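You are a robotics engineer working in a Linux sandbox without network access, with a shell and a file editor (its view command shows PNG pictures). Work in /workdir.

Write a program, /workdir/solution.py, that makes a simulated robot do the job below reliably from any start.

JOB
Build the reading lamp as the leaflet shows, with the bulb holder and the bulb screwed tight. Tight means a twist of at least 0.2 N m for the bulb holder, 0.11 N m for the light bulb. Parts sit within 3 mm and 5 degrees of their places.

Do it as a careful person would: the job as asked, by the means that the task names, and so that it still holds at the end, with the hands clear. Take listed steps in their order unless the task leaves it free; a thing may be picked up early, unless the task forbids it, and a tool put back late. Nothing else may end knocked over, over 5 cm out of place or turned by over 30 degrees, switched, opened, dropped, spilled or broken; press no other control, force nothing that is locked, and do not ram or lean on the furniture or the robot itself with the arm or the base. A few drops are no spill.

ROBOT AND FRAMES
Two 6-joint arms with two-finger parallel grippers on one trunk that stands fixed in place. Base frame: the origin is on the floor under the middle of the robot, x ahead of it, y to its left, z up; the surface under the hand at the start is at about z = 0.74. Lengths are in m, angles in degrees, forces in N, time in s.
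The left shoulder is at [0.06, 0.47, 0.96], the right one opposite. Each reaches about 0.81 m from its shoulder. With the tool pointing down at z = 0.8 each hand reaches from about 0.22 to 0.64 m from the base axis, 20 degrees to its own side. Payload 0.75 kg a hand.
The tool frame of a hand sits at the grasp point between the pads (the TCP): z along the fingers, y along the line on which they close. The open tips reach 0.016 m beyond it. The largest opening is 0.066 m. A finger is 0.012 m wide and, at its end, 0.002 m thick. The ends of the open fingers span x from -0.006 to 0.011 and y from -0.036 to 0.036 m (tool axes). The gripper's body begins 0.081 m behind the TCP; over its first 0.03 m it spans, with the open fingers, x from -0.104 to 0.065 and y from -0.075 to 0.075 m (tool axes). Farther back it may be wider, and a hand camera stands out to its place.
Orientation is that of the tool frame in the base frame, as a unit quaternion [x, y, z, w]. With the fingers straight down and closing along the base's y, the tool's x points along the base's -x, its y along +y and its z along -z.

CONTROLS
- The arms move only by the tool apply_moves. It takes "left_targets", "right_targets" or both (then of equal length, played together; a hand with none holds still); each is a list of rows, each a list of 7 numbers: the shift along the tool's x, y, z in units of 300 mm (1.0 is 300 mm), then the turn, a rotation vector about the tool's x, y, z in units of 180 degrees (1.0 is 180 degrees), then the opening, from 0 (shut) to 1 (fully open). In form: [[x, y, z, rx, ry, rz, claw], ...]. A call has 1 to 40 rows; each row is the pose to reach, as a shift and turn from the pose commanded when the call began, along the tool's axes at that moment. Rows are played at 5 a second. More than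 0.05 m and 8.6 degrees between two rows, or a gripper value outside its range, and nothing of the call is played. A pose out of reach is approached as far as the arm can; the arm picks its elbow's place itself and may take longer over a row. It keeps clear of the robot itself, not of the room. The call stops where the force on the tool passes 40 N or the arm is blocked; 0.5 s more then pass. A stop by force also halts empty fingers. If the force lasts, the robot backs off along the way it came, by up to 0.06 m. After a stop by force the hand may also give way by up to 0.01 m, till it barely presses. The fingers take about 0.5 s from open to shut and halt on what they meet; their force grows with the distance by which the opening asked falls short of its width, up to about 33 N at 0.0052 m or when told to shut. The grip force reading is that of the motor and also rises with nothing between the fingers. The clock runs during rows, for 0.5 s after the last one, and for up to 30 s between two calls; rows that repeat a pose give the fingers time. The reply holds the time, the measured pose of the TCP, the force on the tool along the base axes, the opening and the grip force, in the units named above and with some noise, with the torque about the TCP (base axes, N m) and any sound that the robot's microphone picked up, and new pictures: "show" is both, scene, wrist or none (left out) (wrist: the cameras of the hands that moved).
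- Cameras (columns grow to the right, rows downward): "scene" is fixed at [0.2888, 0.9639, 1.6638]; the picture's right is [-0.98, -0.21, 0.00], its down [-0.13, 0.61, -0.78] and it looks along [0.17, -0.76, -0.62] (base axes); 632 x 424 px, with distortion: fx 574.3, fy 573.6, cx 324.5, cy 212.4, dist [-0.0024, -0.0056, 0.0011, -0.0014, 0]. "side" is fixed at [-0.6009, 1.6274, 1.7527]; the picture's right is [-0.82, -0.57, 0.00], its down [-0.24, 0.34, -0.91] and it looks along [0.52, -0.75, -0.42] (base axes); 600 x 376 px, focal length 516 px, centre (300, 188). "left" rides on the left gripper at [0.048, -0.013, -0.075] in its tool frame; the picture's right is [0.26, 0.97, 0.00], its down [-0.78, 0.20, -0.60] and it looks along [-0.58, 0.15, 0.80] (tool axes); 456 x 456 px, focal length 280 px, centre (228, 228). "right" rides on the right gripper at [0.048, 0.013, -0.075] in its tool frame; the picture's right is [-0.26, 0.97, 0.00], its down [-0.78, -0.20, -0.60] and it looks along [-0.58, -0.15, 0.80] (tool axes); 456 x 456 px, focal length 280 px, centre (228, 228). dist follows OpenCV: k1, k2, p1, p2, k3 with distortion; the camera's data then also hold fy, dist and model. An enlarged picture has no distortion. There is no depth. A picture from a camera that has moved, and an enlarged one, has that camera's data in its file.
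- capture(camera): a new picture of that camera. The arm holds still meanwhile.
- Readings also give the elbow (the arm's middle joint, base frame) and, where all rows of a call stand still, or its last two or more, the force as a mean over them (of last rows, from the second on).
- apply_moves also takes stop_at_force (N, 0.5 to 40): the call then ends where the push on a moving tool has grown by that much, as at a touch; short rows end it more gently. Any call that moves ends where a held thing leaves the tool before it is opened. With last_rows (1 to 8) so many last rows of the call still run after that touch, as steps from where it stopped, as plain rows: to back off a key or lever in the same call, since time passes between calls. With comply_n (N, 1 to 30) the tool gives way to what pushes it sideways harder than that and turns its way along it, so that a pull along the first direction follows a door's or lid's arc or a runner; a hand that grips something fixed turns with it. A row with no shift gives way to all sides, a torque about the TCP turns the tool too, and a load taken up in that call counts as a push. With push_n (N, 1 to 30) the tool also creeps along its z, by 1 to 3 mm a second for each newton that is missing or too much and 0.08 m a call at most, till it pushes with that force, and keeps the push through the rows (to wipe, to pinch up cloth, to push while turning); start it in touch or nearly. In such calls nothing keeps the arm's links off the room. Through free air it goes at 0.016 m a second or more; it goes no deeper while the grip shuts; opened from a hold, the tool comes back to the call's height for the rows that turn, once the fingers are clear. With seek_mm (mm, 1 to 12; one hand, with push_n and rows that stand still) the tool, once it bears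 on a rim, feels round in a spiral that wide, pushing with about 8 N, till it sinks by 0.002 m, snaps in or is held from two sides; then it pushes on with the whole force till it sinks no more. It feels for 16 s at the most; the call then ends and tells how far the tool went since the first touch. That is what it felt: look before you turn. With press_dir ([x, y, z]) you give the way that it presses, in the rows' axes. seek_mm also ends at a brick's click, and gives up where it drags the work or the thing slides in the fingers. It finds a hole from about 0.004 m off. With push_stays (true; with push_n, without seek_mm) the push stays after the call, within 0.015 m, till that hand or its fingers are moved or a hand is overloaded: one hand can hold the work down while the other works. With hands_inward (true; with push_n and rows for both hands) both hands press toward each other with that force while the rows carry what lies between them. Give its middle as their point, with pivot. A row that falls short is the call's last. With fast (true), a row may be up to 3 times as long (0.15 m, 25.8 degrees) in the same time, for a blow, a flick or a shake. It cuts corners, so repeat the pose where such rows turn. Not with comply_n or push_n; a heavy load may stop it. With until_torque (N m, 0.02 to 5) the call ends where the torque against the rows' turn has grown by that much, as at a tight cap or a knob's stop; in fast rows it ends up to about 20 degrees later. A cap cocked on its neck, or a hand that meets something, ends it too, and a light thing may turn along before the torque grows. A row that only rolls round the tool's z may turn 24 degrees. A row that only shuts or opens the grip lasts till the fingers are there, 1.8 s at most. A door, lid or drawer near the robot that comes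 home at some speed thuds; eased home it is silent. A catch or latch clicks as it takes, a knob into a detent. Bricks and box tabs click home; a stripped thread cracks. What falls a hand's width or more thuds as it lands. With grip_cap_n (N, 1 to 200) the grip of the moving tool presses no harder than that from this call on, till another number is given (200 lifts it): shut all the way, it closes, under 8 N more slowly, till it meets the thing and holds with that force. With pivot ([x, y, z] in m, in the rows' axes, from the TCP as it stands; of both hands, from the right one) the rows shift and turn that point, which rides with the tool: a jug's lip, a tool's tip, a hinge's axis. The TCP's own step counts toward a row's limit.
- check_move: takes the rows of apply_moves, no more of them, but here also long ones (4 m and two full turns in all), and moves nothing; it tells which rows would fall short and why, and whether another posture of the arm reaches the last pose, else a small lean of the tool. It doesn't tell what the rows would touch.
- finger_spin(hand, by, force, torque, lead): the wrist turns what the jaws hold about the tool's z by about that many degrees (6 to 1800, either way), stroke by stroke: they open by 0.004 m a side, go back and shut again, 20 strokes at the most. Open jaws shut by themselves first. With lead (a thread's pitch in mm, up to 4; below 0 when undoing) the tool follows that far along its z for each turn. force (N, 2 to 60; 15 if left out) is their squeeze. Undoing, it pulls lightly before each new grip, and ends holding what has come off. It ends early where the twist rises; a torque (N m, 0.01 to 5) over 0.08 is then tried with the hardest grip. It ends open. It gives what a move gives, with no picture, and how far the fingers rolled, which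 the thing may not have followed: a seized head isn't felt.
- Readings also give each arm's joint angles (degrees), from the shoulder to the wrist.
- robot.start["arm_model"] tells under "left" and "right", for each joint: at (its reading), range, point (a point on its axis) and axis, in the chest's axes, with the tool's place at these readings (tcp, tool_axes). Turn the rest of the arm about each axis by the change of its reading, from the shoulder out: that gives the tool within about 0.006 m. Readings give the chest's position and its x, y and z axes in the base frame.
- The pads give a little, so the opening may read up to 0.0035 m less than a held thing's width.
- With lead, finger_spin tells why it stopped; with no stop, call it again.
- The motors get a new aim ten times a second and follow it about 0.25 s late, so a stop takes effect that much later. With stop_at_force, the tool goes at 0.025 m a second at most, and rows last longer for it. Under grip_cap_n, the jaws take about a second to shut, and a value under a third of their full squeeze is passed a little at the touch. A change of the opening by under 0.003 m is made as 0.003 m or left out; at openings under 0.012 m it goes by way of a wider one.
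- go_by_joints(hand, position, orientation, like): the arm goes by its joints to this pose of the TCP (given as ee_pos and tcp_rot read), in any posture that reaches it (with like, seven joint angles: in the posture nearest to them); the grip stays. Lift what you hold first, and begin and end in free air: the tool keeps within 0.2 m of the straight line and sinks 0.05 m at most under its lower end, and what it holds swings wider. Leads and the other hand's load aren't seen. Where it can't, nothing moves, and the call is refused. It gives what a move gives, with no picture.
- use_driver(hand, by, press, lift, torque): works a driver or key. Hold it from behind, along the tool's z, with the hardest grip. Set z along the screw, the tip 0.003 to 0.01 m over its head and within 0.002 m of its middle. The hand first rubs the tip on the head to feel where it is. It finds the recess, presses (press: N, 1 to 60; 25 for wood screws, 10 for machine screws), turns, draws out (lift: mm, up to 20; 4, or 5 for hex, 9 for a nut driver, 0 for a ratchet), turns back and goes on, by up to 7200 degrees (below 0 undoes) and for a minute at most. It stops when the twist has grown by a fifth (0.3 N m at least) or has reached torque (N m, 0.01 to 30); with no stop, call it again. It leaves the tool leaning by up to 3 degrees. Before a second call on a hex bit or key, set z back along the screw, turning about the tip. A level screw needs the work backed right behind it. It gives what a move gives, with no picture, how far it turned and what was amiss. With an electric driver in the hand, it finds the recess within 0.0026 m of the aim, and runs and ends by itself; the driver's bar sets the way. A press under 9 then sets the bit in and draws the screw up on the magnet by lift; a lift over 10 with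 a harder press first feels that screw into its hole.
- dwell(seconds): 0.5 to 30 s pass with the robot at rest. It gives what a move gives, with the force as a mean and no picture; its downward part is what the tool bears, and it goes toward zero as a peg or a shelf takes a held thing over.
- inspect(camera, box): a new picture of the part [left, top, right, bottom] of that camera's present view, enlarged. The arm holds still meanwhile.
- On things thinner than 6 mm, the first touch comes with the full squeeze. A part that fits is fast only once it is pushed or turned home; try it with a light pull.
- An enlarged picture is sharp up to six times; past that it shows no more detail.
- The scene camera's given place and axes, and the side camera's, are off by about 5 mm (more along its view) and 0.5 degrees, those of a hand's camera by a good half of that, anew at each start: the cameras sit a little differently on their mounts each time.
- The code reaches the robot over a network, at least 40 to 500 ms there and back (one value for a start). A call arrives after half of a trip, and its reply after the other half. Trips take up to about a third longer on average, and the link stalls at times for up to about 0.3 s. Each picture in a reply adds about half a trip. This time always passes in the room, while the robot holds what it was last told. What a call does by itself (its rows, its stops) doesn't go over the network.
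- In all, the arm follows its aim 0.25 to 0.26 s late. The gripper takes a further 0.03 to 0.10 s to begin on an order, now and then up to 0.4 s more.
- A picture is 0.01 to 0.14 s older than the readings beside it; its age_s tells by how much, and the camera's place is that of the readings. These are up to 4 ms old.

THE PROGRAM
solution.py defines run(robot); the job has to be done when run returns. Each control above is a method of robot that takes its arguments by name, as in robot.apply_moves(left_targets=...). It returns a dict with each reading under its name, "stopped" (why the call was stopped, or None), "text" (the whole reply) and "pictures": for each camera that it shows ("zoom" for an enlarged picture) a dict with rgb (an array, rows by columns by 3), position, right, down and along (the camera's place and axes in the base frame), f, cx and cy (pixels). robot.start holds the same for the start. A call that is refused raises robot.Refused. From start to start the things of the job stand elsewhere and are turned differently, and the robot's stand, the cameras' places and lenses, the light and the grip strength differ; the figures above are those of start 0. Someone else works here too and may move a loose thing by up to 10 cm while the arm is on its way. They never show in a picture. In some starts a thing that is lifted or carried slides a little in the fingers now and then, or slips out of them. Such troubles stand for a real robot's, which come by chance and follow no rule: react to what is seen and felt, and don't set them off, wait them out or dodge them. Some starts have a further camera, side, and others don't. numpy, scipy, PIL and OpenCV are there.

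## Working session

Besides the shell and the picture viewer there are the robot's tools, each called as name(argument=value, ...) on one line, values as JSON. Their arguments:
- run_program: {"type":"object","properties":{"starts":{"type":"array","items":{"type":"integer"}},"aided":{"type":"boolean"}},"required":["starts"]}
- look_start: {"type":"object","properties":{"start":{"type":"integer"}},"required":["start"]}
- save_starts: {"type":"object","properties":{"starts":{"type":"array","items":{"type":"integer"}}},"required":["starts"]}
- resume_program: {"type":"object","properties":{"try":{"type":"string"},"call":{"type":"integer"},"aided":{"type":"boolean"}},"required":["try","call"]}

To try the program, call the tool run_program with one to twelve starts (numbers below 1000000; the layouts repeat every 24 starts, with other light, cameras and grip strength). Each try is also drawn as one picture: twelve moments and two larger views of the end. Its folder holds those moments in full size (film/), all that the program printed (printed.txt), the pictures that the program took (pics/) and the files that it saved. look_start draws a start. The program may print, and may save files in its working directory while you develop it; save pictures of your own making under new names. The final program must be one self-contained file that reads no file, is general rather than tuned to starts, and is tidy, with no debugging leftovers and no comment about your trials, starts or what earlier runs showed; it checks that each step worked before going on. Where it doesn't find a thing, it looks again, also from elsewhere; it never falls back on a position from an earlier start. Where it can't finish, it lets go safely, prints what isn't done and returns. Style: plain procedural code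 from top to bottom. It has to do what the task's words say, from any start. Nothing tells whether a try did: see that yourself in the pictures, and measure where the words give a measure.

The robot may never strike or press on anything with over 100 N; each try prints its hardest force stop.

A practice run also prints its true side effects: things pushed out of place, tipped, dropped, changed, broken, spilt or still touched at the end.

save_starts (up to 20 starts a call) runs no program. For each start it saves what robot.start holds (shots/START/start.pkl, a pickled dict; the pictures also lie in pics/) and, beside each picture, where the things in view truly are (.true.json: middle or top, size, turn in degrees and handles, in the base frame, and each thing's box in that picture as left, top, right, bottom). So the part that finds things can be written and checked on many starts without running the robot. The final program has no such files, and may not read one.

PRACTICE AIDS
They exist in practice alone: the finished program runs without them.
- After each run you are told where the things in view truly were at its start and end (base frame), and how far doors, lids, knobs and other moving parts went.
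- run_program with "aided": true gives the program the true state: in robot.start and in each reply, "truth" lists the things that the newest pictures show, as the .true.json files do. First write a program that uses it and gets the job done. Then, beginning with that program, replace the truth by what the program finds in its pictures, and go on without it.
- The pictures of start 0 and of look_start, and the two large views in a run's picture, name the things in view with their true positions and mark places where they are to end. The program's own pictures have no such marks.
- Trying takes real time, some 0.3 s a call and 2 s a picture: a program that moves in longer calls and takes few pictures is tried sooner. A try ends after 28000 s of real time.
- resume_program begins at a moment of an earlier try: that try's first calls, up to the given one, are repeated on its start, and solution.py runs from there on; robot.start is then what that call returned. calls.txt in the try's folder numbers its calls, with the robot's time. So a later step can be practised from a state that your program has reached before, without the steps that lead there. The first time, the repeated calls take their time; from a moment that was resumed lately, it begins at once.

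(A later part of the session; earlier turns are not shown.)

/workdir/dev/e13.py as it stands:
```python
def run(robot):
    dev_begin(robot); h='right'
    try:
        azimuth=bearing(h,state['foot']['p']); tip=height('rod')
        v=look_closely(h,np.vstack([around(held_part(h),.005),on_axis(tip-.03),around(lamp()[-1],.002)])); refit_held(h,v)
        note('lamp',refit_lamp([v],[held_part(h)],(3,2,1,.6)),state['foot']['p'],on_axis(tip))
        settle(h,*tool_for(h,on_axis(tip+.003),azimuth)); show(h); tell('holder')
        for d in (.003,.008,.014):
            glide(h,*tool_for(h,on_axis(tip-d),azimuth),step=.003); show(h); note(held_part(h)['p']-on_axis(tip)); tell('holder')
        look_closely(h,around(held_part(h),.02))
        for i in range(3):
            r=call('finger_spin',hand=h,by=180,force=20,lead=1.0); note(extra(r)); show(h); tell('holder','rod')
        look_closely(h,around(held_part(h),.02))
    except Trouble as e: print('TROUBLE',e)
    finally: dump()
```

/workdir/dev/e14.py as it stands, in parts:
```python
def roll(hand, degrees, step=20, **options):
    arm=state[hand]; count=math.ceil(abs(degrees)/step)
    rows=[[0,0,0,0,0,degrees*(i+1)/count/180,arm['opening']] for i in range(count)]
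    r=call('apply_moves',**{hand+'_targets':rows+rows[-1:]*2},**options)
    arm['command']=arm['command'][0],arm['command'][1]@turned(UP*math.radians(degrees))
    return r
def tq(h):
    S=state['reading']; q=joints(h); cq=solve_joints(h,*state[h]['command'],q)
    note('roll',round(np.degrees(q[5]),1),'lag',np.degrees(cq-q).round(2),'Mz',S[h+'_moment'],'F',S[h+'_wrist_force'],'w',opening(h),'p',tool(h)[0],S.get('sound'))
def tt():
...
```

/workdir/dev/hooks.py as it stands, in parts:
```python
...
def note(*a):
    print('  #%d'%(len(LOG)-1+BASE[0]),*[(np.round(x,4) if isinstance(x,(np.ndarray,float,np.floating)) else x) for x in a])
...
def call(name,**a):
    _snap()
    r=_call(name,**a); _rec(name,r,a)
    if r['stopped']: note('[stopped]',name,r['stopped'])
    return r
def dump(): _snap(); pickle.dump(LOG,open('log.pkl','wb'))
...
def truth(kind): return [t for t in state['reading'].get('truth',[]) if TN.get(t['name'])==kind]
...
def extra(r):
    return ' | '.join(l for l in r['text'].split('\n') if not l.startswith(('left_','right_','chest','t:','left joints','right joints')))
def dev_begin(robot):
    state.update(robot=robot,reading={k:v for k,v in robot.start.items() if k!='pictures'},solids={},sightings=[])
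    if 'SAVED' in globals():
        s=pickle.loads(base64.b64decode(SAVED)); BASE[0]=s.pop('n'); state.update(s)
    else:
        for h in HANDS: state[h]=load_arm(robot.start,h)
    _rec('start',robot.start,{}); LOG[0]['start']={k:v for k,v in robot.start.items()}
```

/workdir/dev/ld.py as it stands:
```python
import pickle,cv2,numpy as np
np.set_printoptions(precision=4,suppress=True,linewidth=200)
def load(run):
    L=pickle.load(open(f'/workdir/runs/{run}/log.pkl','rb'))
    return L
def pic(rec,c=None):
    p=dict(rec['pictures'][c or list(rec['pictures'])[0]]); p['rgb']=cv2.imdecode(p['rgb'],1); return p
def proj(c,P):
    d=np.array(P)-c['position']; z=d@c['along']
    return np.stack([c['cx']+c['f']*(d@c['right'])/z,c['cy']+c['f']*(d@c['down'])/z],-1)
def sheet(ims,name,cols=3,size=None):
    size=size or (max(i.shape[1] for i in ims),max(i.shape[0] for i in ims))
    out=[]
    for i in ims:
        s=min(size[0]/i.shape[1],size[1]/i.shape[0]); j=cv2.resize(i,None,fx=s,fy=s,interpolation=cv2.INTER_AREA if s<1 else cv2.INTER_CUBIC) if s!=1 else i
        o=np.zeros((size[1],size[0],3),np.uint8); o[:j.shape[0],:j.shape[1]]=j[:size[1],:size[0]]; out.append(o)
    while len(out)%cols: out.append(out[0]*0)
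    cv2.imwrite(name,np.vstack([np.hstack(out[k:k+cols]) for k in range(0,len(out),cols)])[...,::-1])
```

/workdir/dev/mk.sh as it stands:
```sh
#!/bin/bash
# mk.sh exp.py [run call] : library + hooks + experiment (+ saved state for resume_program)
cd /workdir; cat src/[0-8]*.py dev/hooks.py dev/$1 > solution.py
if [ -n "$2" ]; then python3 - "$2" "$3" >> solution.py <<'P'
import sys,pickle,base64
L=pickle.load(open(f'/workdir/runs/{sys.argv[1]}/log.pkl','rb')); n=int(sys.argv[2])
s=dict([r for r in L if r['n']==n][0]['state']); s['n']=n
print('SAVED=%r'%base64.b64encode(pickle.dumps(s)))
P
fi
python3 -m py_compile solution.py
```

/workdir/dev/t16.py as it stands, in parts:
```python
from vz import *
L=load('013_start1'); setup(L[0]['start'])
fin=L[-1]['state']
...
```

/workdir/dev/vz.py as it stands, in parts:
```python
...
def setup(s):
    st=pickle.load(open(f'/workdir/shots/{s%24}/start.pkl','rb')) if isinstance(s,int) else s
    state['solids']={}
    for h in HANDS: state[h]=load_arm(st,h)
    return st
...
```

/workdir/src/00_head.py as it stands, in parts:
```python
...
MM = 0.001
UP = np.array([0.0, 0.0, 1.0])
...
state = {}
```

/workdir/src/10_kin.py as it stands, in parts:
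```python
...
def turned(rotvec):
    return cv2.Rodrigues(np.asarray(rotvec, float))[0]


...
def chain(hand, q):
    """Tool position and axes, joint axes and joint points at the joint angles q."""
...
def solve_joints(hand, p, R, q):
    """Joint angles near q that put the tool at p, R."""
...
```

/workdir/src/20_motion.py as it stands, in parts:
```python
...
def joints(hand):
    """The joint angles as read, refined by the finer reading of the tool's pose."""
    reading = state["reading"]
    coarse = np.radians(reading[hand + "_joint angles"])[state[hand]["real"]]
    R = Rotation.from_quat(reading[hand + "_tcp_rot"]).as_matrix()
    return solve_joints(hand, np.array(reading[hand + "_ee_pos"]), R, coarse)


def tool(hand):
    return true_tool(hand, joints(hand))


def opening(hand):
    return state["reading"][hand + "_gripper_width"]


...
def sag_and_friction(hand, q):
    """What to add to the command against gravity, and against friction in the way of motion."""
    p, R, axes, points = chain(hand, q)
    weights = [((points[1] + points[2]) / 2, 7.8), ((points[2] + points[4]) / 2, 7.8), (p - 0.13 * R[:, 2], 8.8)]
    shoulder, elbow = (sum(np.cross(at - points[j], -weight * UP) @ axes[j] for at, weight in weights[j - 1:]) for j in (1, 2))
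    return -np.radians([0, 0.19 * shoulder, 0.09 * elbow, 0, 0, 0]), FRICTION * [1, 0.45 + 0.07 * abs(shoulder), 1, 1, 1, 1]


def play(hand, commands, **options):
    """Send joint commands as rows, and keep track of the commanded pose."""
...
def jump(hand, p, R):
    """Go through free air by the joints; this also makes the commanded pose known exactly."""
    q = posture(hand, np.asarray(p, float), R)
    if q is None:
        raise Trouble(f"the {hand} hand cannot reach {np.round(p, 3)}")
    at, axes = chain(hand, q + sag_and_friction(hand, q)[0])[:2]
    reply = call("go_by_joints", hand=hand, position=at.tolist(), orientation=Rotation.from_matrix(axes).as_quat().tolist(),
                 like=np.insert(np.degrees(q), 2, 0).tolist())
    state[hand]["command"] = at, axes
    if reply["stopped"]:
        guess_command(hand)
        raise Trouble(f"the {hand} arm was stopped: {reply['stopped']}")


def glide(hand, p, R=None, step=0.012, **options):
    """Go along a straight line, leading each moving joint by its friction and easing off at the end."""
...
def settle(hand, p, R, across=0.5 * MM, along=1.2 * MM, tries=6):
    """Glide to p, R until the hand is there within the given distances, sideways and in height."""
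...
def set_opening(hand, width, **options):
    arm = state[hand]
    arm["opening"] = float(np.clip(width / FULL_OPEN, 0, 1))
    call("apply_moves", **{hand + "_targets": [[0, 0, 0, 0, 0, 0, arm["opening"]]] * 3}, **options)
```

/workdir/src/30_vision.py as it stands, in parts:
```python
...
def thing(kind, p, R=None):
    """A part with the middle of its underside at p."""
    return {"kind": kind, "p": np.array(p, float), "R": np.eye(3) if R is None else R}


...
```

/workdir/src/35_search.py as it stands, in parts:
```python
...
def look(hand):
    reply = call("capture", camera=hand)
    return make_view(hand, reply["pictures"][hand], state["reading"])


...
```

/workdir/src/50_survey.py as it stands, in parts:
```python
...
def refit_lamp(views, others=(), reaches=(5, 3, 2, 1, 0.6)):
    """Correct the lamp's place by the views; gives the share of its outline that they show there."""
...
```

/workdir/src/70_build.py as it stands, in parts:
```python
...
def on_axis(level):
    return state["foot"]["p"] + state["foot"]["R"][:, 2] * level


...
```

```bash
cd /workdir; cat runs/018_start1/printed.txt | cut -c1-200
```

```text
  #369 roll -0.2 lag [ 0.01 -1.22 -0.11  0.   -0.34 -0.  ] Mz [-0.38, 0.16, 0.0] F [4.3, 6.4, 8.1] w 0.0251 p [ 0.3034 -0.0826  0.9367] None
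  #370 roll 119.4 lag [-0.08 -1.19 -0.27 -0.03  0.21  0.39] Mz [0.22, -0.2, 0.01] F [-2.0, -0.8, -5.2] w 0.0251 p [ 0.3033 -0.0812  0.9361] None
  #371     [('holder', [0.305, -0.08, 0.916], -65.0), ('rod', [0.305, -0.08, 0.823], -70.0), ('dish', [0.305, -0.08, 0.898], 42.0)]
  #374 roll -119.8 lag [-0.06 -1.19 -0.17  0.02 -0.15 -0.38] Mz [0.27, -0.07, -0.09] F [-0.4, -0.7, -1.0] w 0.0361 p [ 0.3032 -0.082   0.9367] None
  #375 fit 0.662 [ 0.3034 -0.0847  0.903 ]
  #377 roll -118.9 lag [-0.05 -1.22 -0.35 -0.01 -0.03 -0.07] Mz [-0.21, 0.1, 0.01] F [0.4, 1.7, -0.6] w 0.0361 p [ 0.303  -0.0846  0.9374] None
  #378 roll -118.9 lag [-0.11 -1.19 -0.41 -0.03  0.25 -0.13] Mz [-0.31, 0.11, 0.03] F [1.0, 2.6, -0.2] w 0.0251 p [ 0.3029 -0.0837  0.9374] None
  #379 roll 0.8 lag [-0.1  -1.18 -0.36  0.02  0.12  0.17] Mz [0.46, -0.02, 0.03] F [-1.7, -4.9, -0.9] w 0.0251 p [ 0.303  -0.084   0.9377] None
  #380 roll 121.0 lag [ 0.2  -1.3  -0.38  0.3  -0.08  0.02] Mz [-0.06, 0.25, 0.04] F [2.5, -0.5, -0.5] w 0.0251 p [ 0.3053 -0.0865  0.9366] None
  #381     [('holder', [0.307, -0.085, 0.916], 57.0), ('rod', [0.307, -0.085, 0.824], -75.0), ('dish', [0.307, -0.085, 0.898], 36.0)]
  #384 roll -118.9 lag [ 0.01 -1.26 -0.41 -0.07  0.17 -0.11] Mz [-0.04, -0.05, 0.02] F [0.6, 1.6, -1.4] w 0.0361 p [ 0.3034 -0.0844  0.9368] None
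  #385 fit 0.2133 [ 0.3029 -0.0835  0.8994]
  #390 roll -118.8 lag [ 0.01 -1.3  -0.26  0.05 -0.14  0.11] Mz [-0.21, 0.08, 0.0] F [0.0, 1.8, 0.0] w 0.0361 p [ 0.3031 -0.0838  0.9363] None
  #391 roll -118.9 lag [ 0.13 -1.25 -0.33 -0.05 -0.18  0.14] Mz [0.09, 0.04, -0.04] F [0.1, -0.3, 0.9] w 0.0251 p [ 0.3034 -0.0845  0.9363] None
  #392 roll 0.8 lag [ 0.32 -1.25 -0.43  0.01 -0.    0.48] Mz [0.04, 0.31, 0.05] F [1.0, -1.7, -0.8] w 0.0251 p [ 0.3049 -0.0853  0.9358] None
  #393 roll 120.8 lag [ 0.25 -1.27 -0.43  0.42 -0.29  0.43] Mz [-0.29, 0.18, 0.07] F [2.5, -1.7, 1.2] w 0.0251 p [ 0.305  -0.0866  0.9356] None
  #394     [('holder', [0.306, -0.084, 0.915], 180.0), ('rod', [0.306, -0.085, 0.824], -76.0), ('dish', [0.306, -0.084, 0.898], 36.0)]
  #397 roll -118.7 lag [ 0.02 -1.25 -0.38 -0.01  0.03  0.02] Mz [-0.01, -0.09, -0.01] F [1.6, 1.3, -1.2] w 0.0361 p [ 0.303  -0.0837  0.9361] None
  #398 fit 0.1916 [ 0.3031 -0.0835  0.8992]
  #401 roll -118.8 lag [-0.06 -1.51 -0.13  0.01 -0.22  0.05] Mz [-0.13, 0.05, 0.0] F [3.4, 4.5, -0.4] w 0.0361 p [ 0.3028 -0.0831  0.9343] None
  #402 roll -118.7 lag [ 0.01 -1.44 -0.22  0.07 -0.3  -0.01] Mz [0.14, 0.05, -0.01] F [1.8, 3.3, 0.4] w 0.025 p [ 0.3031 -0.0841  0.9344] None
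  #403 roll 1.1 lag [ 0.16 -1.48 -0.25  0.26 -0.22  0.15] Mz [0.03, 0.33, 0.04] F [2.5, 0.2, -0.1] w 0.025 p [ 0.3047 -0.085   0.9339] None
  #404 roll 121.1 lag [ 0.2  -1.43 -0.38  0.3  -0.3   0.17] Mz [-0.15, 0.11, 0.07] F [0.8, -0.4, 0.2] w 0.025 p [ 0.3046 -0.086   0.9336] None
  #405     [('holder', [0.306, -0.084, 0.914], -56.0), ('rod', [0.306, -0.085, 0.824], -76.0), ('dish', [0.306, -0.084, 0.898], 36.0)]
  #408 roll -118.8 lag [-0.01 -1.34 -0.42 -0.11  0.09  0.03] Mz [-0.09, 0.07, -0.04] F [0.8, 2.5, -0.1] w 0.0359 p [ 0.3027 -0.0833  0.9342] None
  #409 fit 0.1944 [ 0.3026 -0.0834  0.8983]
  #410 roll -118.6 lag [-0.07 -1.4  -0.44  0.21  0.1  -0.12] Mz [0.03, -0.09, 0.04] F [0.5, 0.0, -1.6] w 0.0359 p [ 0.3027 -0.0837  0.9326] None
  #411 roll -118.6 lag [ 0.01 -1.34 -0.48  0.11  0.03 -0.13] Mz [0.23, 0.06, -0.03] F [1.1, -1.3, -0.3] w 0.0247 p [ 0.3027 -0.0842  0.9328] None
  #412 roll -59.0 lag [ 0.09 -1.43 -0.45  0.18 -0.12  0.35] Mz [0.3, -0.03, 0.0] F [-2.9, -4.9, -1.1] w 0.0247 p [ 0.3032 -0.085   0.9323] None
  #413 roll 0.8 lag [ 0.26 -1.38 -0.57  0.26 -0.    0.46] Mz [-0.08, 0.2, 0.06] F [3.0, 0.1, 0.8] w 0.0246 p [ 0.3045 -0.086   0.9321] None
  #414 roll 60.9 lag [ 0.27 -1.39 -0.55  0.4  -0.11  0.39] Mz [-0.09, 0.13, 0.08] F [3.2, -1.3, 0.5] w 0.0246 p [ 0.3048 -0.0865  0.9321] None
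  #415 roll 120.6 lag [ 0.29 -1.42 -0.48  0.18 -0.33  0.7 ] Mz [-0.07, -0.1, 0.09] F [0.6, -3.0, 0.8] w 0.0246 p [ 0.3041 -0.0866  0.9322] None
  #416     [('holder', [0.305, -0.085, 0.913], 71.0), ('rod', [0.305, -0.085, 0.824], -77.0), ('dish', [0.305, -0.085, 0.898], 36.0)]
  #419 roll -118.6 lag [ 0.05 -1.4  -0.3   0.01 -0.16 -0.07] Mz [0.06, -0.05, 0.01] F [-1.5, -2.0, -1.8] w 0.0356 p [ 0.3028 -0.084   0.9333] None
  #420 fit 0.1971 [ 0.3023 -0.0842  0.8968]
  #421 roll -118.6 lag [ 0.03 -1.19 -0.42 -0.07  0.12  0.06] Mz [-0.28, 0.14, 0.02] F [1.6, 3.0, 1.5] w 0.0356 p [ 0.3023 -0.0842  0.9333] None
  #422 roll -118.6 lag [ 0.02 -1.14 -0.48  0.15 -0.01 -0.01] Mz [0.38, 0.04, -0.01] F [-0.9, -3.9, -0.4] w 0.0246 p [ 0.3025 -0.0852  0.9334] None
  #423 roll -58.9 lag [ 0.14 -1.08 -0.68  0.05  0.23  0.3 ] Mz [0.09, 0.12, 0.0] F [1.3, 0.1, 0.6] w 0.0246 p [ 0.3029 -0.0856  0.9329] None
  #424 roll 1.1 lag [ 0.2  -1.16 -0.58  0.27  0.05  0.26] Mz [0.21, 0.13, 0.05] F [-0.8, -5.8, 0.3] w 0.0246 p [ 0.3039 -0.0864  0.9328] None
  #425 roll 60.9 lag [ 0.28 -1.15 -0.64  0.31  0.11  0.43] Mz [0.11, 0.2, -0.01] F [2.7, -0.2, 0.3] w 0.0246 p [ 0.3045 -0.0869  0.9325] None
  #426 roll 121.2 lag [ 0.32 -1.24 -0.53  0.18 -0.34  0.18] Mz [0.27, 0.05, 0.01] F [-1.7, -5.4, 0.0] w 0.0246 p [ 0.3038 -0.0877  0.9324] None
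  #427     [('holder', [0.305, -0.086, 0.912], -168.0), ('rod', [0.305, -0.086, 0.824], -77.0), ('dish', [0.305, -0.085, 0.898], 36.0)]
  #430 roll -118.4 lag [ 0.04 -1.14 -0.42  0.19  0.08 -0.23] Mz [0.0, 0.11, -0.05] F [1.4, -0.4, -0.9] w 0.0356 p [ 0.3031 -0.0848  0.9337] None
  #431 fit 0.2126 [ 0.3025 -0.0842  0.8965]
  #432 roll -118.4 lag [ 0.01 -1.27 -0.25 -0.01 -0.08  0.02] Mz [0.25, -0.12, -0.03] F [0.2, -0.8, -2.3] w 0.0356 p [ 0.3027 -0.0841  0.9326] None
  #433 roll -118.4 lag [ 0.06 -1.06 -0.57  0.05 -0.06  0.05] Mz [0.01, 0.12, 0.0] F [3.7, 4.2, 1.7] w 0.0245 p [ 0.3024 -0.0856  0.9326] None
  #434 roll -58.7 lag [ 0.16 -1.1  -0.6   0.05 -0.07  0.29] Mz [0.1, 0.19, 0.01] F [1.0, -0.6, -0.3] w 0.0245 p [ 0.303  -0.0862  0.9322] None
  #435 roll 1.3 lag [ 0.13 -1.12 -0.59  0.32 -0.13  0.29] Mz [0.15, 0.2, 0.09] F [0.2, -3.2, 0.9] w 0.0245 p [ 0.3034 -0.0867  0.932 ] None
  #436 roll 60.3 lag [ 0.05 -1.15 -0.63  0.11 -0.03  1.29] Mz [-0.08, 0.19, 0.35] F [-0.8, -2.5, -0.2] w 0.0245 p [ 0.3024 -0.0859  0.9316] None
  #437     [('holder', [0.304, -0.085, 0.912], 15.0), ('rod', [0.304, -0.085, 0.823], -97.0), ('dish', [0.304, -0.084, 0.898], 16.0)]
```

```bash
cd /workdir/dev
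cat > t17.py <<'E'
from vz import *
st=load('013_start1')[0]['start']; setup(st)
X=[];Y=[];S=[]
for run in('014_start1','015_start1','016_start1','017_start1','018_start1'):
  L=load(run); ok=True
  for r in L[1:]:
    h='right'
    if r['stopped'] or r['tag']=='finger_spin': ok=False
    if r['tag']=='go_by_joints': ok=True
    if not ok or r['tag']!='apply_moves' or 'state' not in r: continue
    state['reading']=r; q=joints(h); c=r['state'][h]['command']
    cq=solve_joints(h,*c,q); p,R,ax,pt=chain(h,q)
    J=np.vstack([np.cross(ax,p-pt).T,ax.T]); tau=-J.T@np.r_[r[h+'_wrist_force'],r[h+'_moment']]
    X.append(np.degrees(cq-q-sag_and_friction(h,q)[0])); Y.append(tau)
X=np.array(X);Y=np.array(Y); print(len(X))
for j in range(6):
    A=np.c_[X[:,j],np.ones(len(X))]; k=np.linalg.lstsq(A,Y[:,j],rcond=None)[0]; print(j,k,'res',np.std(Y[:,j]-A@k),'x sd',X[:,j].std(),'y sd',Y[:,j].std())
import matplotlib; matplotlib.use('Agg'); import matplotlib.pyplot as plt
f,a=plt.subplots(2,3,figsize=(11,6))
for j in range(6): a.flat[j].plot(X[:,j],Y[:,j],'.')
plt.savefig('a.png',dpi=80)
E
python3 t17.py
```

```text
110
0 [2.4936 0.0156] res 0.3532057226167289 x sd 0.18487408307076922 y sd 0.580753103775949
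1 [ 3.2512 -0.3372] res 0.8562990641304251 x sd 0.1753404725835086 y sd 1.0286979455488392
2 [3.7423 0.263 ] res 1.310223213441483 x sd 0.15600431691007688 y sd 1.4344100922691785
3 [0.0653 0.0235] res 0.16144780668338227 x sd 0.4106090065939317 y sd 0.16365836589642643
4 [0.7018 0.1384] res 0.5872180366542309 x sd 0.1884633768244743 y sd 0.6019282946989711
5 [0.0344 0.0128] res 0.047045420354916115 x sd 0.48890808050142437 y sd 0.049959111688239174Traceback (most recent call last):
  File "/workdir/dev/t17.py", line 18, in <module>
    import matplotlib; matplotlib.use('Agg'); import matplotlib.pyplot as plt
    ^^^^^^^^^^^^^^^^^
ModuleNotFoundError: No module named 'matplotlib'
```

```bash
cd /workdir/dev; cat > e15.py <<'E'
STIFF=np.degrees([2.5,3.3,3.7,.5,.7,.25])
def tq(h):
    S=state['reading']; q=joints(h); cq=solve_joints(h,*state[h]['command'],q)
    note('roll',round(np.degrees(q[5]),1),'lag',np.degrees(cq-q-sag_and_friction(h,q)[0]).round(2),'M',S[h+'_moment'],'F',S[h+'_wrist_force'],S.get(h+'_mean force'),'w',opening(h),'p',tool(h)[0],S.get('sound'))
def tt():
    call('capture',camera='scene')
    note('   ',[(k,t['centre'],t['yaw']) for k in('holder','rod','dish') for t in truth(k)])
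def pushing(h,q,force):
    p,R,axes,points=chain(h,q)
    return q+sag_and_friction(h,q)[0]+np.cross(axes,p-points)@(-UP*force)/STIFF
def run(robot):
    dev_begin(robot); h='right'
    try:
        q=joints(h)
        for f in(0,5,10,15,20,15):
            play(h,[pushing(h,q,f)]*8); tq(h)
        print(state['reading']['text'])
        for i in range(24):
            q[5]+=np.radians(8 if i<3 else 3)
            play(h,[pushing(h,q,15)]*3); tq(h)
            if i%3==2: tt()
    except Trouble as e: print('TROUBLE',e)
    finally: dump()
E
./mk.sh e15.py 018_start1 435
```

```text
(no output)
```

resume_program(try="018_start1", call=435, aided=true)

```text
start 1: the program ran to its end; ended at 937 s after 38 calls; force stops 0; side effects: lamp holder is still touched; picture: runs/019_start1/film.png
truly, at the start (base frame, m): lamp foot middle [0.549, -0.116, 0.823], turned -97.0 degrees; brass collar middle [0.548, 0.183, 0.752], turned -7.0 degrees; cherry ball middle [0.658, 0.261, 0.764], turned -7.0 degrees; brass ring middle [0.449, 0.195, 0.751], turned -7.0 degrees; marble drum middle [0.647, 0.171, 0.758], turned -7.0 degrees; brass ring middle [0.559, 0.273, 0.751], turned -7.0 degrees; cherry cone middle [0.46, 0.285, 0.76], turned -7.0 degrees; brass dish middle [0.458, -0.332, 0.753], turned 2.0 degrees; opal sleeve middle [0.538, -0.328, 0.794], turned 2.0 degrees; lamp shade middle [0.653, -0.374, 0.775], turned 2.0 degrees; bulb holder middle [0.537, -0.429, 0.763], turned 2.0 degrees; light bulb middle [0.472, -0.431, 0.779], turned 2.0 degrees; grey shade tray middle [0.575, -0.377, 0.752], turned -88.0 degrees
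truly, at the end (base frame, m): lamp foot middle [0.305, -0.087, 0.823], turned -77.0 degrees; brass collar middle [0.305, -0.086, 0.776], turned -54.0 degrees; cherry ball middle [0.305, -0.086, 0.8], turned -64.0 degrees; brass ring middle [0.305, -0.086, 0.823], turned -48.0 degrees; marble drum middle [0.305, -0.086, 0.84], turned -63.0 degrees; cherry cone middle [0.305, -0.086, 0.877], turned -65.0 degrees; brass dish middle [0.305, -0.086, 0.898], turned 22.0 degrees; opal sleeve middle [0.538, -0.328, 0.794], turned 2.0 degrees; lamp shade middle [0.653, -0.374, 0.775], turned 2.0 degrees; bulb holder middle [0.305, -0.087, 0.912], turned 25.0 degrees; light bulb middle [0.472, -0.431, 0.779], turned 2.0 degrees; divider middle [0.385, 0.543, 0.784], turned -90.0 degrees; brass finial middle [0.275, 0.53, 0.754], turned 0.0 degrees; divider middle [0.385, 0.591, 0.784], turned -90.0 degrees; brass finial middle [0.275, 0.58, 0.754], turned 0.0 degrees; spindle middle [0.495, 0.54, 0.796], turned 0.0 degrees
98], 27.0)]
  #458 roll 53.8 lag [-0.16  2.05  0.57  0.03  0.3   1.35] M [0.09, -0.06, 0.34] F [1.3, 3.3, 14.2] [0.88, 2.12, 14.3] w 0.025 p [ 0.3018 -0.088   0.9287] None
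  #459 roll 56.7 lag [-0.18  2.07  0.55 -0.08  0.28  1.39] M [0.11, -0.08, 0.31] F [-0.6, -0.4, 12.7] [-0.72, -0.19, 12.92] w 0.0251 p [ 0.3013 -0.0879  0.9287] None
  #460 roll 60.2 lag [-0.27  1.99  0.61 -0.13  0.18  0.88] M [0.27, -0.17, 0.14] F [-2.6, -0.7, 12.8] [-2.74, -1.04, 11.3] w 0.0248 p [ 0.3005 -0.0875  0.9284] None
  #461     [('holder', [0.305, -0.087, 0.912], 30.0), ('rod', [0.305, -0.087, 0.823], -77.0), ('dish', [0.305, -0.086, 0.898], 26.0)]
  #462 roll 63.3 lag [-0.3   2.    0.62 -0.25  0.15  0.78] M [0.37, -0.16, 0.22] F [-2.5, -0.6, 10.7] [-2.67, -1.23, 11.46] w 0.0247 p [ 0.2999 -0.0872  0.9285] None
  #463 roll 65.9 lag [-0.37  2.02  0.58 -0.27  0.19  1.19] M [0.4, -0.23, 0.2] F [-5.6, -3.9, 9.8] [-5.55, -4.54, 10.21] w 0.0244 p [ 0.2994 -0.0869  0.9285] None
  #464 roll 69.1 lag [-0.39  2.02  0.59 -0.39  0.17  0.98] M [-0.07, 0.19, 0.24] F [0.9, 4.2, 13.6] [-2.18, 0.94, 11.28] w 0.0242 p [ 0.2989 -0.0866  0.9286] None
  #465     [('holder', [0.305, -0.087, 0.912], 29.0), ('rod', [0.305, -0.087, 0.823], -77.0), ('dish', [0.305, -0.086, 0.898], 25.0)]
  #466 roll 71.9 lag [-0.47  1.98  0.64 -0.35  0.1   1.25] M [0.01, 0.09, 0.27] F [-1.0, 3.2, 13.2] [-1.18, 3.18, 13.8] w 0.0242 p [ 0.2985 -0.0864  0.9285] None
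  #467 roll 74.9 lag [-0.54  1.93  0.72 -0.32  0.01  1.26] M [-0.01, 0.08, 0.33] F [-1.2, 2.8, 14.4] [-1.6, 2.9, 13.52] w 0.0242 p [ 0.2981 -0.0861  0.9285] None
  #468 roll 78.7 lag [-0.65  2.02  0.55 -0.39  0.24  0.46] M [-0.04, 0.07, 0.11] F [-0.8, 3.4, 12.9] [-1.8, 4.07, 12.98] w 0.0238 p [ 0.2972 -0.0855  0.9284] None
  #469     [('holder', [0.305, -0.087, 0.912], 28.0), ('rod', [0.305, -0.087, 0.823], -77.0), ('dish', [0.305, -0.086, 0.898], 23.0)]
  #470 roll 80.6 lag [-0.67  1.95  0.66 -0.35  0.12  1.54] M [-0.2, 0.2, 0.44] F [1.4, 6.2, 15.0] [0.47, 6.45, 15.06] w 0.0238 p [ 0.2972 -0.0854  0.9284] None
  #471 roll 84.2 lag [-0.64  1.95  0.66 -0.64  0.21  0.91] M [0.05, -0.1, 0.19] F [-2.1, 2.1, 7.8] [-3.74, 1.63, 8.45] w 0.0232 p [ 0.2968 -0.0848  0.9284] None
  #472 roll 87.2 lag [-0.67  2.01  0.57 -0.72  0.51  0.96] M [-0.08, 0.08, 0.2] F [0.2, 9.1, 17.0] [0.83, 9.74, 15.85] w 0.0226 p [ 0.2967 -0.084   0.9284] None
  #473     [('holder', [0.305, -0.087, 0.912], 25.0), ('rod', [0.305, -0.087, 0.823], -77.0), ('dish', [0.305, -0.086, 0.898], 22.0)]
```

```bash
cd /workdir; cat runs/019_start1/printed.txt | grep -v "^left" | cut -c1-200
```

```text
  #436 roll 1.2 lag [ 0.04 -0.05  0.05  0.05 -0.15 -0.08] M [0.01, 0.08, 0.04] F [3.3, 4.8, -0.2] [2.47, 3.29, 0.33] w 0.0245 p [ 0.3036 -0.0872  0.9316] None
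  #437 roll 1.2 lag [ 0.04  0.63  0.42  0.   -0.13 -0.08] M [-0.22, 0.06, 0.04] F [3.0, 3.9, 5.0] [3.07, 3.75, 5.76] w 0.0245 p [ 0.3036 -0.0872  0.9315] None
  #438 roll 1.2 lag [ 0.05  1.43  0.63 -0.09  0.09 -0.05] M [0.42, -0.05, -0.05] F [-0.6, -2.6, 4.6] [0.8, -0.67, 7.28] w 0.0245 p [ 0.3035 -0.0872  0.9315] None
  #439 roll 1.3 lag [ 0.04  2.12  1.01 -0.14  0.11 -0.21] M [0.34, -0.22, 0.0] F [0.7, -0.9, 11.1] [0.87, 0.72, 13.12] w 0.0245 p [ 0.3035 -0.0872  0.9314] None
  #440 roll 1.2 lag [ 0.    2.8   1.31 -0.02  0.24 -0.04] M [-0.21, 0.2, 0.04] F [6.9, 10.8, 23.6] [7.02, 10.52, 23.67] w 0.0245 p [ 0.3037 -0.0873  0.9309] None
  #441 roll 1.3 lag [-0.04  2.08  0.89  0.13  0.25 -0.22] M [0.15, 0.0, -0.05] F [1.6, 3.5, 12.8] [1.88, 2.83, 13.98] w 0.025 p [ 0.3036 -0.0874  0.9305] None
t: 898.4
right_ee_pos: [0.3037, -0.0858, 0.9287]
right_tcp_rot: [-0.465, 0.885, 0.008, -0.005]
right_wrist_force: [1.6, 3.5, 12.8]
right_mean force: [1.88, 2.83, 13.98]
right_moment: [0.15, 0.0, -0.05]
right_gripper_width: 0.025
right_grip_force: 23.5
right_joint angles: [57.1, 22.1, 0.0, 84.8, 1.2, 73.2, 1.3]
right_elbow: [0.1511, -0.329, 1.2159]
right joints allow a turn about the tool's z of: [170.0, -170.0]
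chest position: [-0.0, 0.0001, 0.96]
chest axes: [[1.0, 0.0, 0.0001], [0.0, 1.0, -0.0001], [-0.0001, 0.0001, 1.0]]
  #442 roll 8.6 lag [-0.03  2.14  0.7   0.06  0.36  0.54] M [0.19, -0.15, 0.12] F [1.0, 2.7, 13.9] [1.46, 3.16, 12.41] w 0.0246 p [ 0.3032 -0.0878  0.93  ] None
  #443 roll 16.2 lag [-0.05  1.99  0.88  0.1   0.08  0.95] M [0.32, -0.19, 0.21] F [-1.0, -2.6, 10.3] [-1.05, -2.19, 10.28] w 0.0245 p [ 0.3031 -0.0879  0.9297] None
  #444 roll 24.5 lag [-0.05  2.05  0.73  0.07  0.25  0.63] M [-0.11, 0.25, 0.26] F [3.3, 3.8, 15.0] [2.93, 3.74, 14.18] w 0.0245 p [ 0.303  -0.088   0.9295] None
  #445     [('holder', [0.305, -0.087, 0.912], 49.0), ('rod', [0.305, -0.087, 0.823], -77.0), ('dish', [0.305, -0.086, 0.898], 35.0)]
  #446 roll 26.9 lag [-0.04  2.03  0.71  0.06  0.32  1.17] M [-0.26, 0.15, 0.27] F [5.6, 8.7, 19.1] [5.5, 8.28, 18.51] w 0.0245 p [ 0.3031 -0.0879  0.9292] None
  #447 roll 30.3 lag [-0.08  2.    0.73  0.14  0.28  0.79] M [-0.06, 0.25, 0.24] F [4.1, 4.5, 16.9] [3.07, 4.29, 15.17] w 0.0246 p [ 0.303  -0.0879  0.9291] None
  #448 roll 32.7 lag [-0.01  2.02  0.71 -0.04  0.31  1.45] M [0.26, -0.24, 0.28] F [-1.0, -2.1, 10.9] [-0.56, -1.14, 10.32] w 0.0246 p [ 0.303  -0.0879  0.9291] None
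  #449     [('holder', [0.305, -0.087, 0.912], 43.0), ('rod', [0.305, -0.087, 0.823], -77.0), ('dish', [0.305, -0.086, 0.898], 33.0)]
  #450 roll 35.9 lag [-0.09  2.05  0.66  0.12  0.36  1.17] M [0.12, 0.12, 0.26] F [2.1, 1.1, 12.6] [1.85, 1.43, 12.23] w 0.0246 p [ 0.3029 -0.0879  0.9291] None
  #451 roll 38.6 lag [-0.02  1.97  0.76 -0.06  0.21  1.48] M [0.27, -0.21, 0.35] F [-0.6, -1.3, 10.7] [-0.08, -1.19, 10.13] w 0.0246 p [ 0.3028 -0.0879  0.929 ] None
  #452 roll 41.8 lag [-0.1   1.99  0.72  0.1   0.26  1.36] M [0.05, 0.16, 0.29] F [2.8, 4.0, 13.1] [2.78, 3.93, 13.77] w 0.0246 p [ 0.3027 -0.0879  0.9289] None
  #453     [('holder', [0.305, -0.087, 0.912], 36.0), ('rod', [0.305, -0.087, 0.823], -77.0), ('dish', [0.305, -0.086, 0.898], 30.0)]
  #454 roll 44.9 lag [-0.11  2.01  0.66  0.09  0.32  1.23] M [-0.18, 0.15, 0.37] F [5.0, 6.1, 16.9] [4.49, 5.95, 15.62] w 0.0247 p [ 0.3026 -0.0879  0.9288] None
  #455 roll 48.1 lag [-0.16  1.99  0.68  0.15  0.27  1.06] M [0.18, 0.05, 0.29] F [1.3, 0.9, 12.7] [1.03, 0.89, 12.06] w 0.025 p [ 0.3024 -0.0879  0.9287] None
  #456 roll 50.8 lag [-0.15  1.97  0.69  0.04  0.24  1.34] M [0.23, -0.12, 0.34] F [0.3, 0.2, 13.1] [-0.07, 0.25, 12.9] w 0.025 p [ 0.3021 -0.0878  0.9286] None
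  #457     [('holder', [0.305, -0.087, 0.912], 32.0), ('rod', [0.305, -0.087, 0.823], -77.0), ('dish', [0.305, -0.086, 0.898], 27.0)]
  #458 roll 53.8 lag [-0.16  2.05  0.57  0.03  0.3   1.35] M [0.09, -0.06, 0.34] F [1.3, 3.3, 14.2] [0.88, 2.12, 14.3] w 0.025 p [ 0.3018 -0.088   0.9287] None
  #459 roll 56.7 lag [-0.18  2.07  0.55 -0.08  0.28  1.39] M [0.11, -0.08, 0.31] F [-0.6, -0.4, 12.7] [-0.72, -0.19, 12.92] w 0.0251 p [ 0.3013 -0.0879  0.9287] None
  #460 roll 60.2 lag [-0.27  1.99  0.61 -0.13  0.18  0.88] M [0.27, -0.17, 0.14] F [-2.6, -0.7, 12.8] [-2.74, -1.04, 11.3] w 0.0248 p [ 0.3005 -0.0875  0.9284] None
  #461     [('holder', [0.305, -0.087, 0.912], 30.0), ('rod', [0.305, -0.087, 0.823], -77.0), ('dish', [0.305, -0.086, 0.898], 26.0)]
  #462 roll 63.3 lag [-0.3   2.    0.62 -0.25  0.15  0.78] M [0.37, -0.16, 0.22] F [-2.5, -0.6, 10.7] [-2.67, -1.23, 11.46] w 0.0247 p [ 0.2999 -0.0872  0.9285] None
  #463 roll 65.9 lag [-0.37  2.02  0.58 -0.27  0.19  1.19] M [0.4, -0.23, 0.2] F [-5.6, -3.9, 9.8] [-5.55, -4.54, 10.21] w 0.0244 p [ 0.2994 -0.0869  0.9285] None
  #464 roll 69.1 lag [-0.39  2.02  0.59 -0.39  0.17  0.98] M [-0.07, 0.19, 0.24] F [0.9, 4.2, 13.6] [-2.18, 0.94, 11.28] w 0.0242 p [ 0.2989 -0.0866  0.9286] None
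  #465     [('holder', [0.305, -0.087, 0.912], 29.0), ('rod', [0.305, -0.087, 0.823], -77.0), ('dish', [0.305, -0.086, 0.898], 25.0)]
  #466 roll 71.9 lag [-0.47  1.98  0.64 -0.35  0.1   1.25] M [0.01, 0.09, 0.27] F [-1.0, 3.2, 13.2] [-1.18, 3.18, 13.8] w 0.0242 p [ 0.2985 -0.0864  0.9285] None
  #467 roll 74.9 lag [-0.54  1.93  0.72 -0.32  0.01  1.26] M [-0.01, 0.08, 0.33] F [-1.2, 2.8, 14.4] [-1.6, 2.9, 13.52] w 0.0242 p [ 0.2981 -0.0861  0.9285] None
  #468 roll 78.7 lag [-0.65  2.02  0.55 -0.39  0.24  0.46] M [-0.04, 0.07, 0.11] F [-0.8, 3.4, 12.9] [-1.8, 4.07, 12.98] w 0.0238 p [ 0.2972 -0.0855  0.9284] None
  #469     [('holder', [0.305, -0.087, 0.912], 28.0), ('rod', [0.305, -0.087, 0.823], -77.0), ('dish', [0.305, -0.086, 0.898], 23.0)]
  #470 roll 80.6 lag [-0.67  1.95  0.66 -0.35  0.12  1.54] M [-0.2, 0.2, 0.44] F [1.4, 6.2, 15.0] [0.47, 6.45, 15.06] w 0.0238 p [ 0.2972 -0.0854  0.9284] None
  #471 roll 84.2 lag [-0.64  1.95  0.66 -0.64  0.21  0.91] M [0.05, -0.1, 0.19] F [-2.1, 2.1, 7.8] [-3.74, 1.63, 8.45] w 0.0232 p [ 0.2968 -0.0848  0.9284] None
  #472 roll 87.2 lag [-0.67  2.01  0.57 -0.72  0.51  0.96] M [-0.08, 0.08, 0.2] F [0.2, 9.1, 17.0] [0.83, 9.74, 15.85] w 0.0226 p [ 0.2967 -0.084   0.9284] None
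  #473     [('holder', [0.305, -0.087, 0.912], 25.0), ('rod', [0.305, -0.087, 0.823], -77.0), ('dish', [0.305, -0.086, 0.898], 22.0)]
```

```bash
cd /workdir/dev
python3 - <<'E'
s=open('e15.py').read()
head=s[:s.index('def run')]
open('e16.py','w').write(head+'''def run(robot):
    dev_begin(robot); h='right'
    try:
        q=joints(h)
        play(h,[pushing(h,q,2)]*8); tq(h)
        r=call('finger_spin',hand=h,by=150,force=30,torque=.28,lead=1.25); note(extra(r)); tq(h); tt()
    except Trouble as e: print('TROUBLE',e)
    finally: dump()
''')
open('e17.py','w').write(head+'''def run(robot):
    dev_begin(robot); h='right'
    try:
        for k in range(4):
            set_opening(h,.036); R=tool(h)[1]; R=turned(np.cross(R[:,2],-UP))@R@turned(UP*np.radians(-30*(k>0)))
            glide(h,tool(h)[0],R)
            v=look(h); note('lamp',refit_lamp([v],[thing('holder',on_axis(.155))],(4,3,2,1,.6)),state['foot']['p'],on_axis(.17))
            settle(h,on_axis(.155+.036)-R[:,0]*.001,R,.4*MM); set_opening(h,0); tq(h); tt()
            q=joints(h)
            for i in range(9 if k==0 else 5):
                q[5]+=np.radians(5 if k<2 else 4)
                play(h,[pushing(h,q,7)]*2); tq(h)
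            tt()
            play(h,[pushing(h,joints(h),0)]*2)
        note('undo')
        q=joints(h)
        for i in range(8):
            q[5]-=np.radians(2)
            play(h,[pushing(h,q,7)]*2); tq(h)
        tt()
    except Trouble as e: print('TROUBLE',e)
    finally: dump()
''')
E
./mk.sh e16.py 018_start1 435
```

```text
(no output)
```

resume_program(try="018_start1", call=435, aided=true)

```text
start 1: the program ran to its end; ended at 900 s after 3 calls; force stops 0; side effects: none; picture: runs/020_start1/film.png
truly, at the start (base frame, m): lamp foot middle [0.549, -0.116, 0.823], turned -97.0 degrees; brass collar middle [0.548, 0.183, 0.752], turned -7.0 degrees; cherry ball middle [0.658, 0.261, 0.764], turned -7.0 degrees; brass ring middle [0.449, 0.195, 0.751], turned -7.0 degrees; marble drum middle [0.647, 0.171, 0.758], turned -7.0 degrees; brass ring middle [0.559, 0.273, 0.751], turned -7.0 degrees; cherry cone middle [0.46, 0.285, 0.76], turned -7.0 degrees; brass dish middle [0.458, -0.332, 0.753], turned 2.0 degrees; opal sleeve middle [0.538, -0.328, 0.794], turned 2.0 degrees; lamp shade middle [0.653, -0.374, 0.775], turned 2.0 degrees; bulb holder middle [0.537, -0.429, 0.763], turned 2.0 degrees; light bulb middle [0.472, -0.431, 0.779], turned 2.0 degrees; grey shade tray middle [0.575, -0.377, 0.752], turned -88.0 degrees
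truly, at the end (base frame, m): lamp foot middle [0.305, -0.086, 0.823], turned -78.0 degrees; brass collar middle [0.304, -0.086, 0.776], turned -52.0 degrees; cherry ball middle [0.304, -0.086, 0.8], turned -62.0 degrees; brass ring middle [0.304, -0.086, 0.823], turned -47.0 degrees; marble drum middle [0.304, -0.086, 0.84], turned -60.0 degrees; brass ring middle [0.304, -0.086, 0.858], turned -60.0 degrees; cherry cone middle [0.304, -0.086, 0.877], turned -58.0 degrees; brass dish middle [0.304, -0.087, 0.898], turned 34.0 degrees; opal sleeve middle [0.538, -0.328, 0.794], turned 2.0 degrees; lamp shade middle [0.653, -0.374, 0.775], turned 2.0 degrees; bulb holder middle [0.305, -0.086, 0.912], turned 29.0 degrees; divider middle [0.385, 0.543, 0.784], turned -90.0 degrees; brass finial middle [0.275, 0.53, 0.754], turned 0.0 degrees; divider middle [0.385, 0.591, 0.784], turned -90.0 degrees; brass finial middle [0.275, 0.58, 0.754], turned 0.0 degrees; spindle middle [0.495, 0.54, 0.796], turned 0.0 degrees
  #436 roll 1.2 lag [ 0.04  0.22  0.2   0.03 -0.15 -0.08] M [0.13, 0.06, 0.01] F [2.4, 3.0, -0.8] [1.9, 2.29, 0.06] w 0.0245 p [ 0.3036 -0.0872  0.9316] None
  #437 [stopped] finger_spin the twist at the wrist rose to the torque asked for
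  #437 fingers rolled: 22.0 | strokes: 2 | stopped: the twist at the wrist rose to the torque asked for
  #437 roll 45.1 lag [ -0.1    0.21   0.2    0.2   -0.21 -44.  ] M [0.24, -0.09, -0.01] F [-1.2, -2.3, -0.2] [-1.85, -2.74, -1.19] w 0.0386 p [ 0.3031 -0.0872  0.9315] None
  #438     [('holder', [0.305, -0.086, 0.912], 29.0), ('rod', [0.305, -0.086, 0.823], -78.0), ('dish', [0.304, -0.087, 0.898], 34.0)]
```

```bash
cd /workdir/dev; ./mk.sh e17.py 018_start1 435
```

```text
(no output)
```

resume_program(try="018_start1", call=435, aided=true)

```text
start 1: the program ran to its end; ended at 981 s after 71 calls; force stops 0; side effects: lamp holder is still touched; picture: runs/021_start1/film.png
truly, at the start (base frame, m): lamp foot middle [0.549, -0.116, 0.823], turned -97.0 degrees; brass collar middle [0.548, 0.183, 0.752], turned -7.0 degrees; cherry ball middle [0.658, 0.261, 0.764], turned -7.0 degrees; brass ring middle [0.449, 0.195, 0.751], turned -7.0 degrees; marble drum middle [0.647, 0.171, 0.758], turned -7.0 degrees; brass ring middle [0.559, 0.273, 0.751], turned -7.0 degrees; cherry cone middle [0.46, 0.285, 0.76], turned -7.0 degrees; brass dish middle [0.458, -0.332, 0.753], turned 2.0 degrees; opal sleeve middle [0.538, -0.328, 0.794], turned 2.0 degrees; lamp shade middle [0.653, -0.374, 0.775], turned 2.0 degrees; bulb holder middle [0.537, -0.429, 0.763], turned 2.0 degrees; light bulb middle [0.472, -0.431, 0.779], turned 2.0 degrees; grey shade tray middle [0.575, -0.377, 0.752], turned -88.0 degrees
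truly, at the end (base frame, m): lamp foot middle [0.304, -0.087, 0.823], turned -79.0 degrees; brass collar middle [0.304, -0.086, 0.776], turned -53.0 degrees; cherry ball middle [0.304, -0.086, 0.8], turned -63.0 degrees; brass ring middle [0.304, -0.086, 0.823], turned -48.0 degrees; marble drum middle [0.304, -0.086, 0.84], turned -62.0 degrees; brass ring middle [0.304, -0.086, 0.858], turned -63.0 degrees; cherry cone middle [0.304, -0.086, 0.877], turned -62.0 degrees; brass dish middle [0.305, -0.087, 0.898], turned 27.0 degrees; opal sleeve middle [0.538, -0.328, 0.794], turned 2.0 degrees; lamp shade middle [0.653, -0.374, 0.775], turned 2.0 degrees; bulb holder middle [0.304, -0.087, 0.912], turned 29.0 degrees; divider middle [0.385, 0.543, 0.784], turned -90.0 degrees; brass finial middle [0.275, 0.53, 0.754], turned 0.0 degrees; divider middle [0.385, 0.591, 0.784], turned -90.0 degrees; brass finial middle [0.275, 0.58, 0.754], turned 0.0 degrees; spindle middle [0.495, 0.54, 0.796], turned 0.0 degrees
older', [0.304, -0.087, 0.912], 23.0), ('rod', [0.304, -0.087, 0.823], -79.0), ('dish', [0.305, -0.087, 0.898], 22.0)]
  #491 roll 0.2 lag [-0.06  0.92  0.62  0.07 -0.2   1.17] M [0.26, -0.03, 0.3] F [-0.4, -0.5, 5.5] [1.66, 1.88, -0.03] w 0.025 p [ 0.3024 -0.0879  0.9338] None
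  #492 roll 4.2 lag [-0.05  0.88  0.61  0.05 -0.34  1.14] M [0.22, -0.03, 0.27] F [-0.6, -2.2, 7.2] [1.66, 1.88, -0.03] w 0.025 p [ 0.3021 -0.0884  0.9334] None
  #493 roll 8.2 lag [-0.06  0.95  0.46  0.04 -0.22  1.14] M [-0.26, 0.28, 0.33] F [4.2, 5.6, 13.1] [1.66, 1.88, -0.03] w 0.025 p [ 0.3019 -0.0886  0.9333] None
  #494 roll 12.1 lag [-0.02  0.96  0.53 -0.11 -0.43  1.31] M [-0.1, 0.13, 0.29] F [2.0, 3.2, 10.8] [1.66, 1.88, -0.03] w 0.0248 p [ 0.3015 -0.0888  0.9337] None
  #495 roll 16.3 lag [-0.08  0.94  0.45 -0.1  -0.44  1.08] M [0.21, 0.14, 0.21] F [-1.6, -2.0, 9.6] [1.66, 1.88, -0.03] w 0.0245 p [ 0.3009 -0.0889  0.9332] None
  #496     [('holder', [0.304, -0.087, 0.912], 21.0), ('rod', [0.304, -0.087, 0.823], -79.0), ('dish', [0.305, -0.087, 0.898], 20.0)]
  #497 undo
  #498 roll 15.7 lag [ 0.05  0.98  0.5  -0.17  0.05 -1.16] M [-0.1, 0.23, -0.29] F [3.7, 7.6, 12.6] [1.66, 1.88, -0.03] w 0.0245 p [ 0.3009 -0.089   0.9333] None
  #499 roll 14.0 lag [ 0.03  1.02  0.45 -0.09  0.14 -1.39] M [-0.07, 0.06, -0.35] F [1.7, 3.9, 8.0] [1.66, 1.88, -0.03] w 0.0245 p [ 0.301  -0.089   0.9333] None
  #500 roll 11.9 lag [ 0.06  0.95  0.55 -0.15 -0.02 -1.34] M [0.04, -0.05, -0.36] F [1.3, 3.8, 7.8] [1.66, 1.88, -0.03] w 0.0246 p [ 0.301  -0.0891  0.9333] None
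  #501 roll 10.1 lag [ 0.05  1.    0.47 -0.08  0.07 -1.53] M [0.26, -0.22, -0.38] F [0.6, 2.6, 5.8] [1.66, 1.88, -0.03] w 0.0246 p [ 0.3011 -0.0892  0.9333] None
  #502 roll 8.2 lag [ 0.04  0.98  0.5  -0.07  0.03 -1.64] M [0.16, -0.13, -0.34] F [2.0, 2.9, 8.3] [1.66, 1.88, -0.03] w 0.0247 p [ 0.3011 -0.0892  0.9333] None
  #503 roll 6.0 lag [ 0.1   1.03  0.42 -0.16  0.09 -1.4 ] M [0.29, -0.19, -0.39] F [-2.3, -0.6, 7.2] [1.66, 1.88, -0.03] w 0.0247 p [ 0.3011 -0.0894  0.9333] None
  #504 roll 4.1 lag [ 0.09  1.04  0.41 -0.15  0.07 -1.56] M [-0.02, 0.16, -0.37] F [2.1, 3.3, 10.8] [1.66, 1.88, -0.03] w 0.0247 p [ 0.301  -0.0895  0.9333] None
  #505 roll 2.3 lag [ 0.1   1.05  0.39 -0.14  0.05 -1.71] M [0.27, -0.17, -0.37] F [-0.9, -0.5, 5.3] [1.66, 1.88, -0.03] w 0.0247 p [ 0.301  -0.0897  0.9333] None
  #506     [('holder', [0.304, -0.087, 0.912], 28.0), ('rod', [0.304, -0.087, 0.823], -79.0), ('dish', [0.305, -0.087, 0.898], 26.0)]
```

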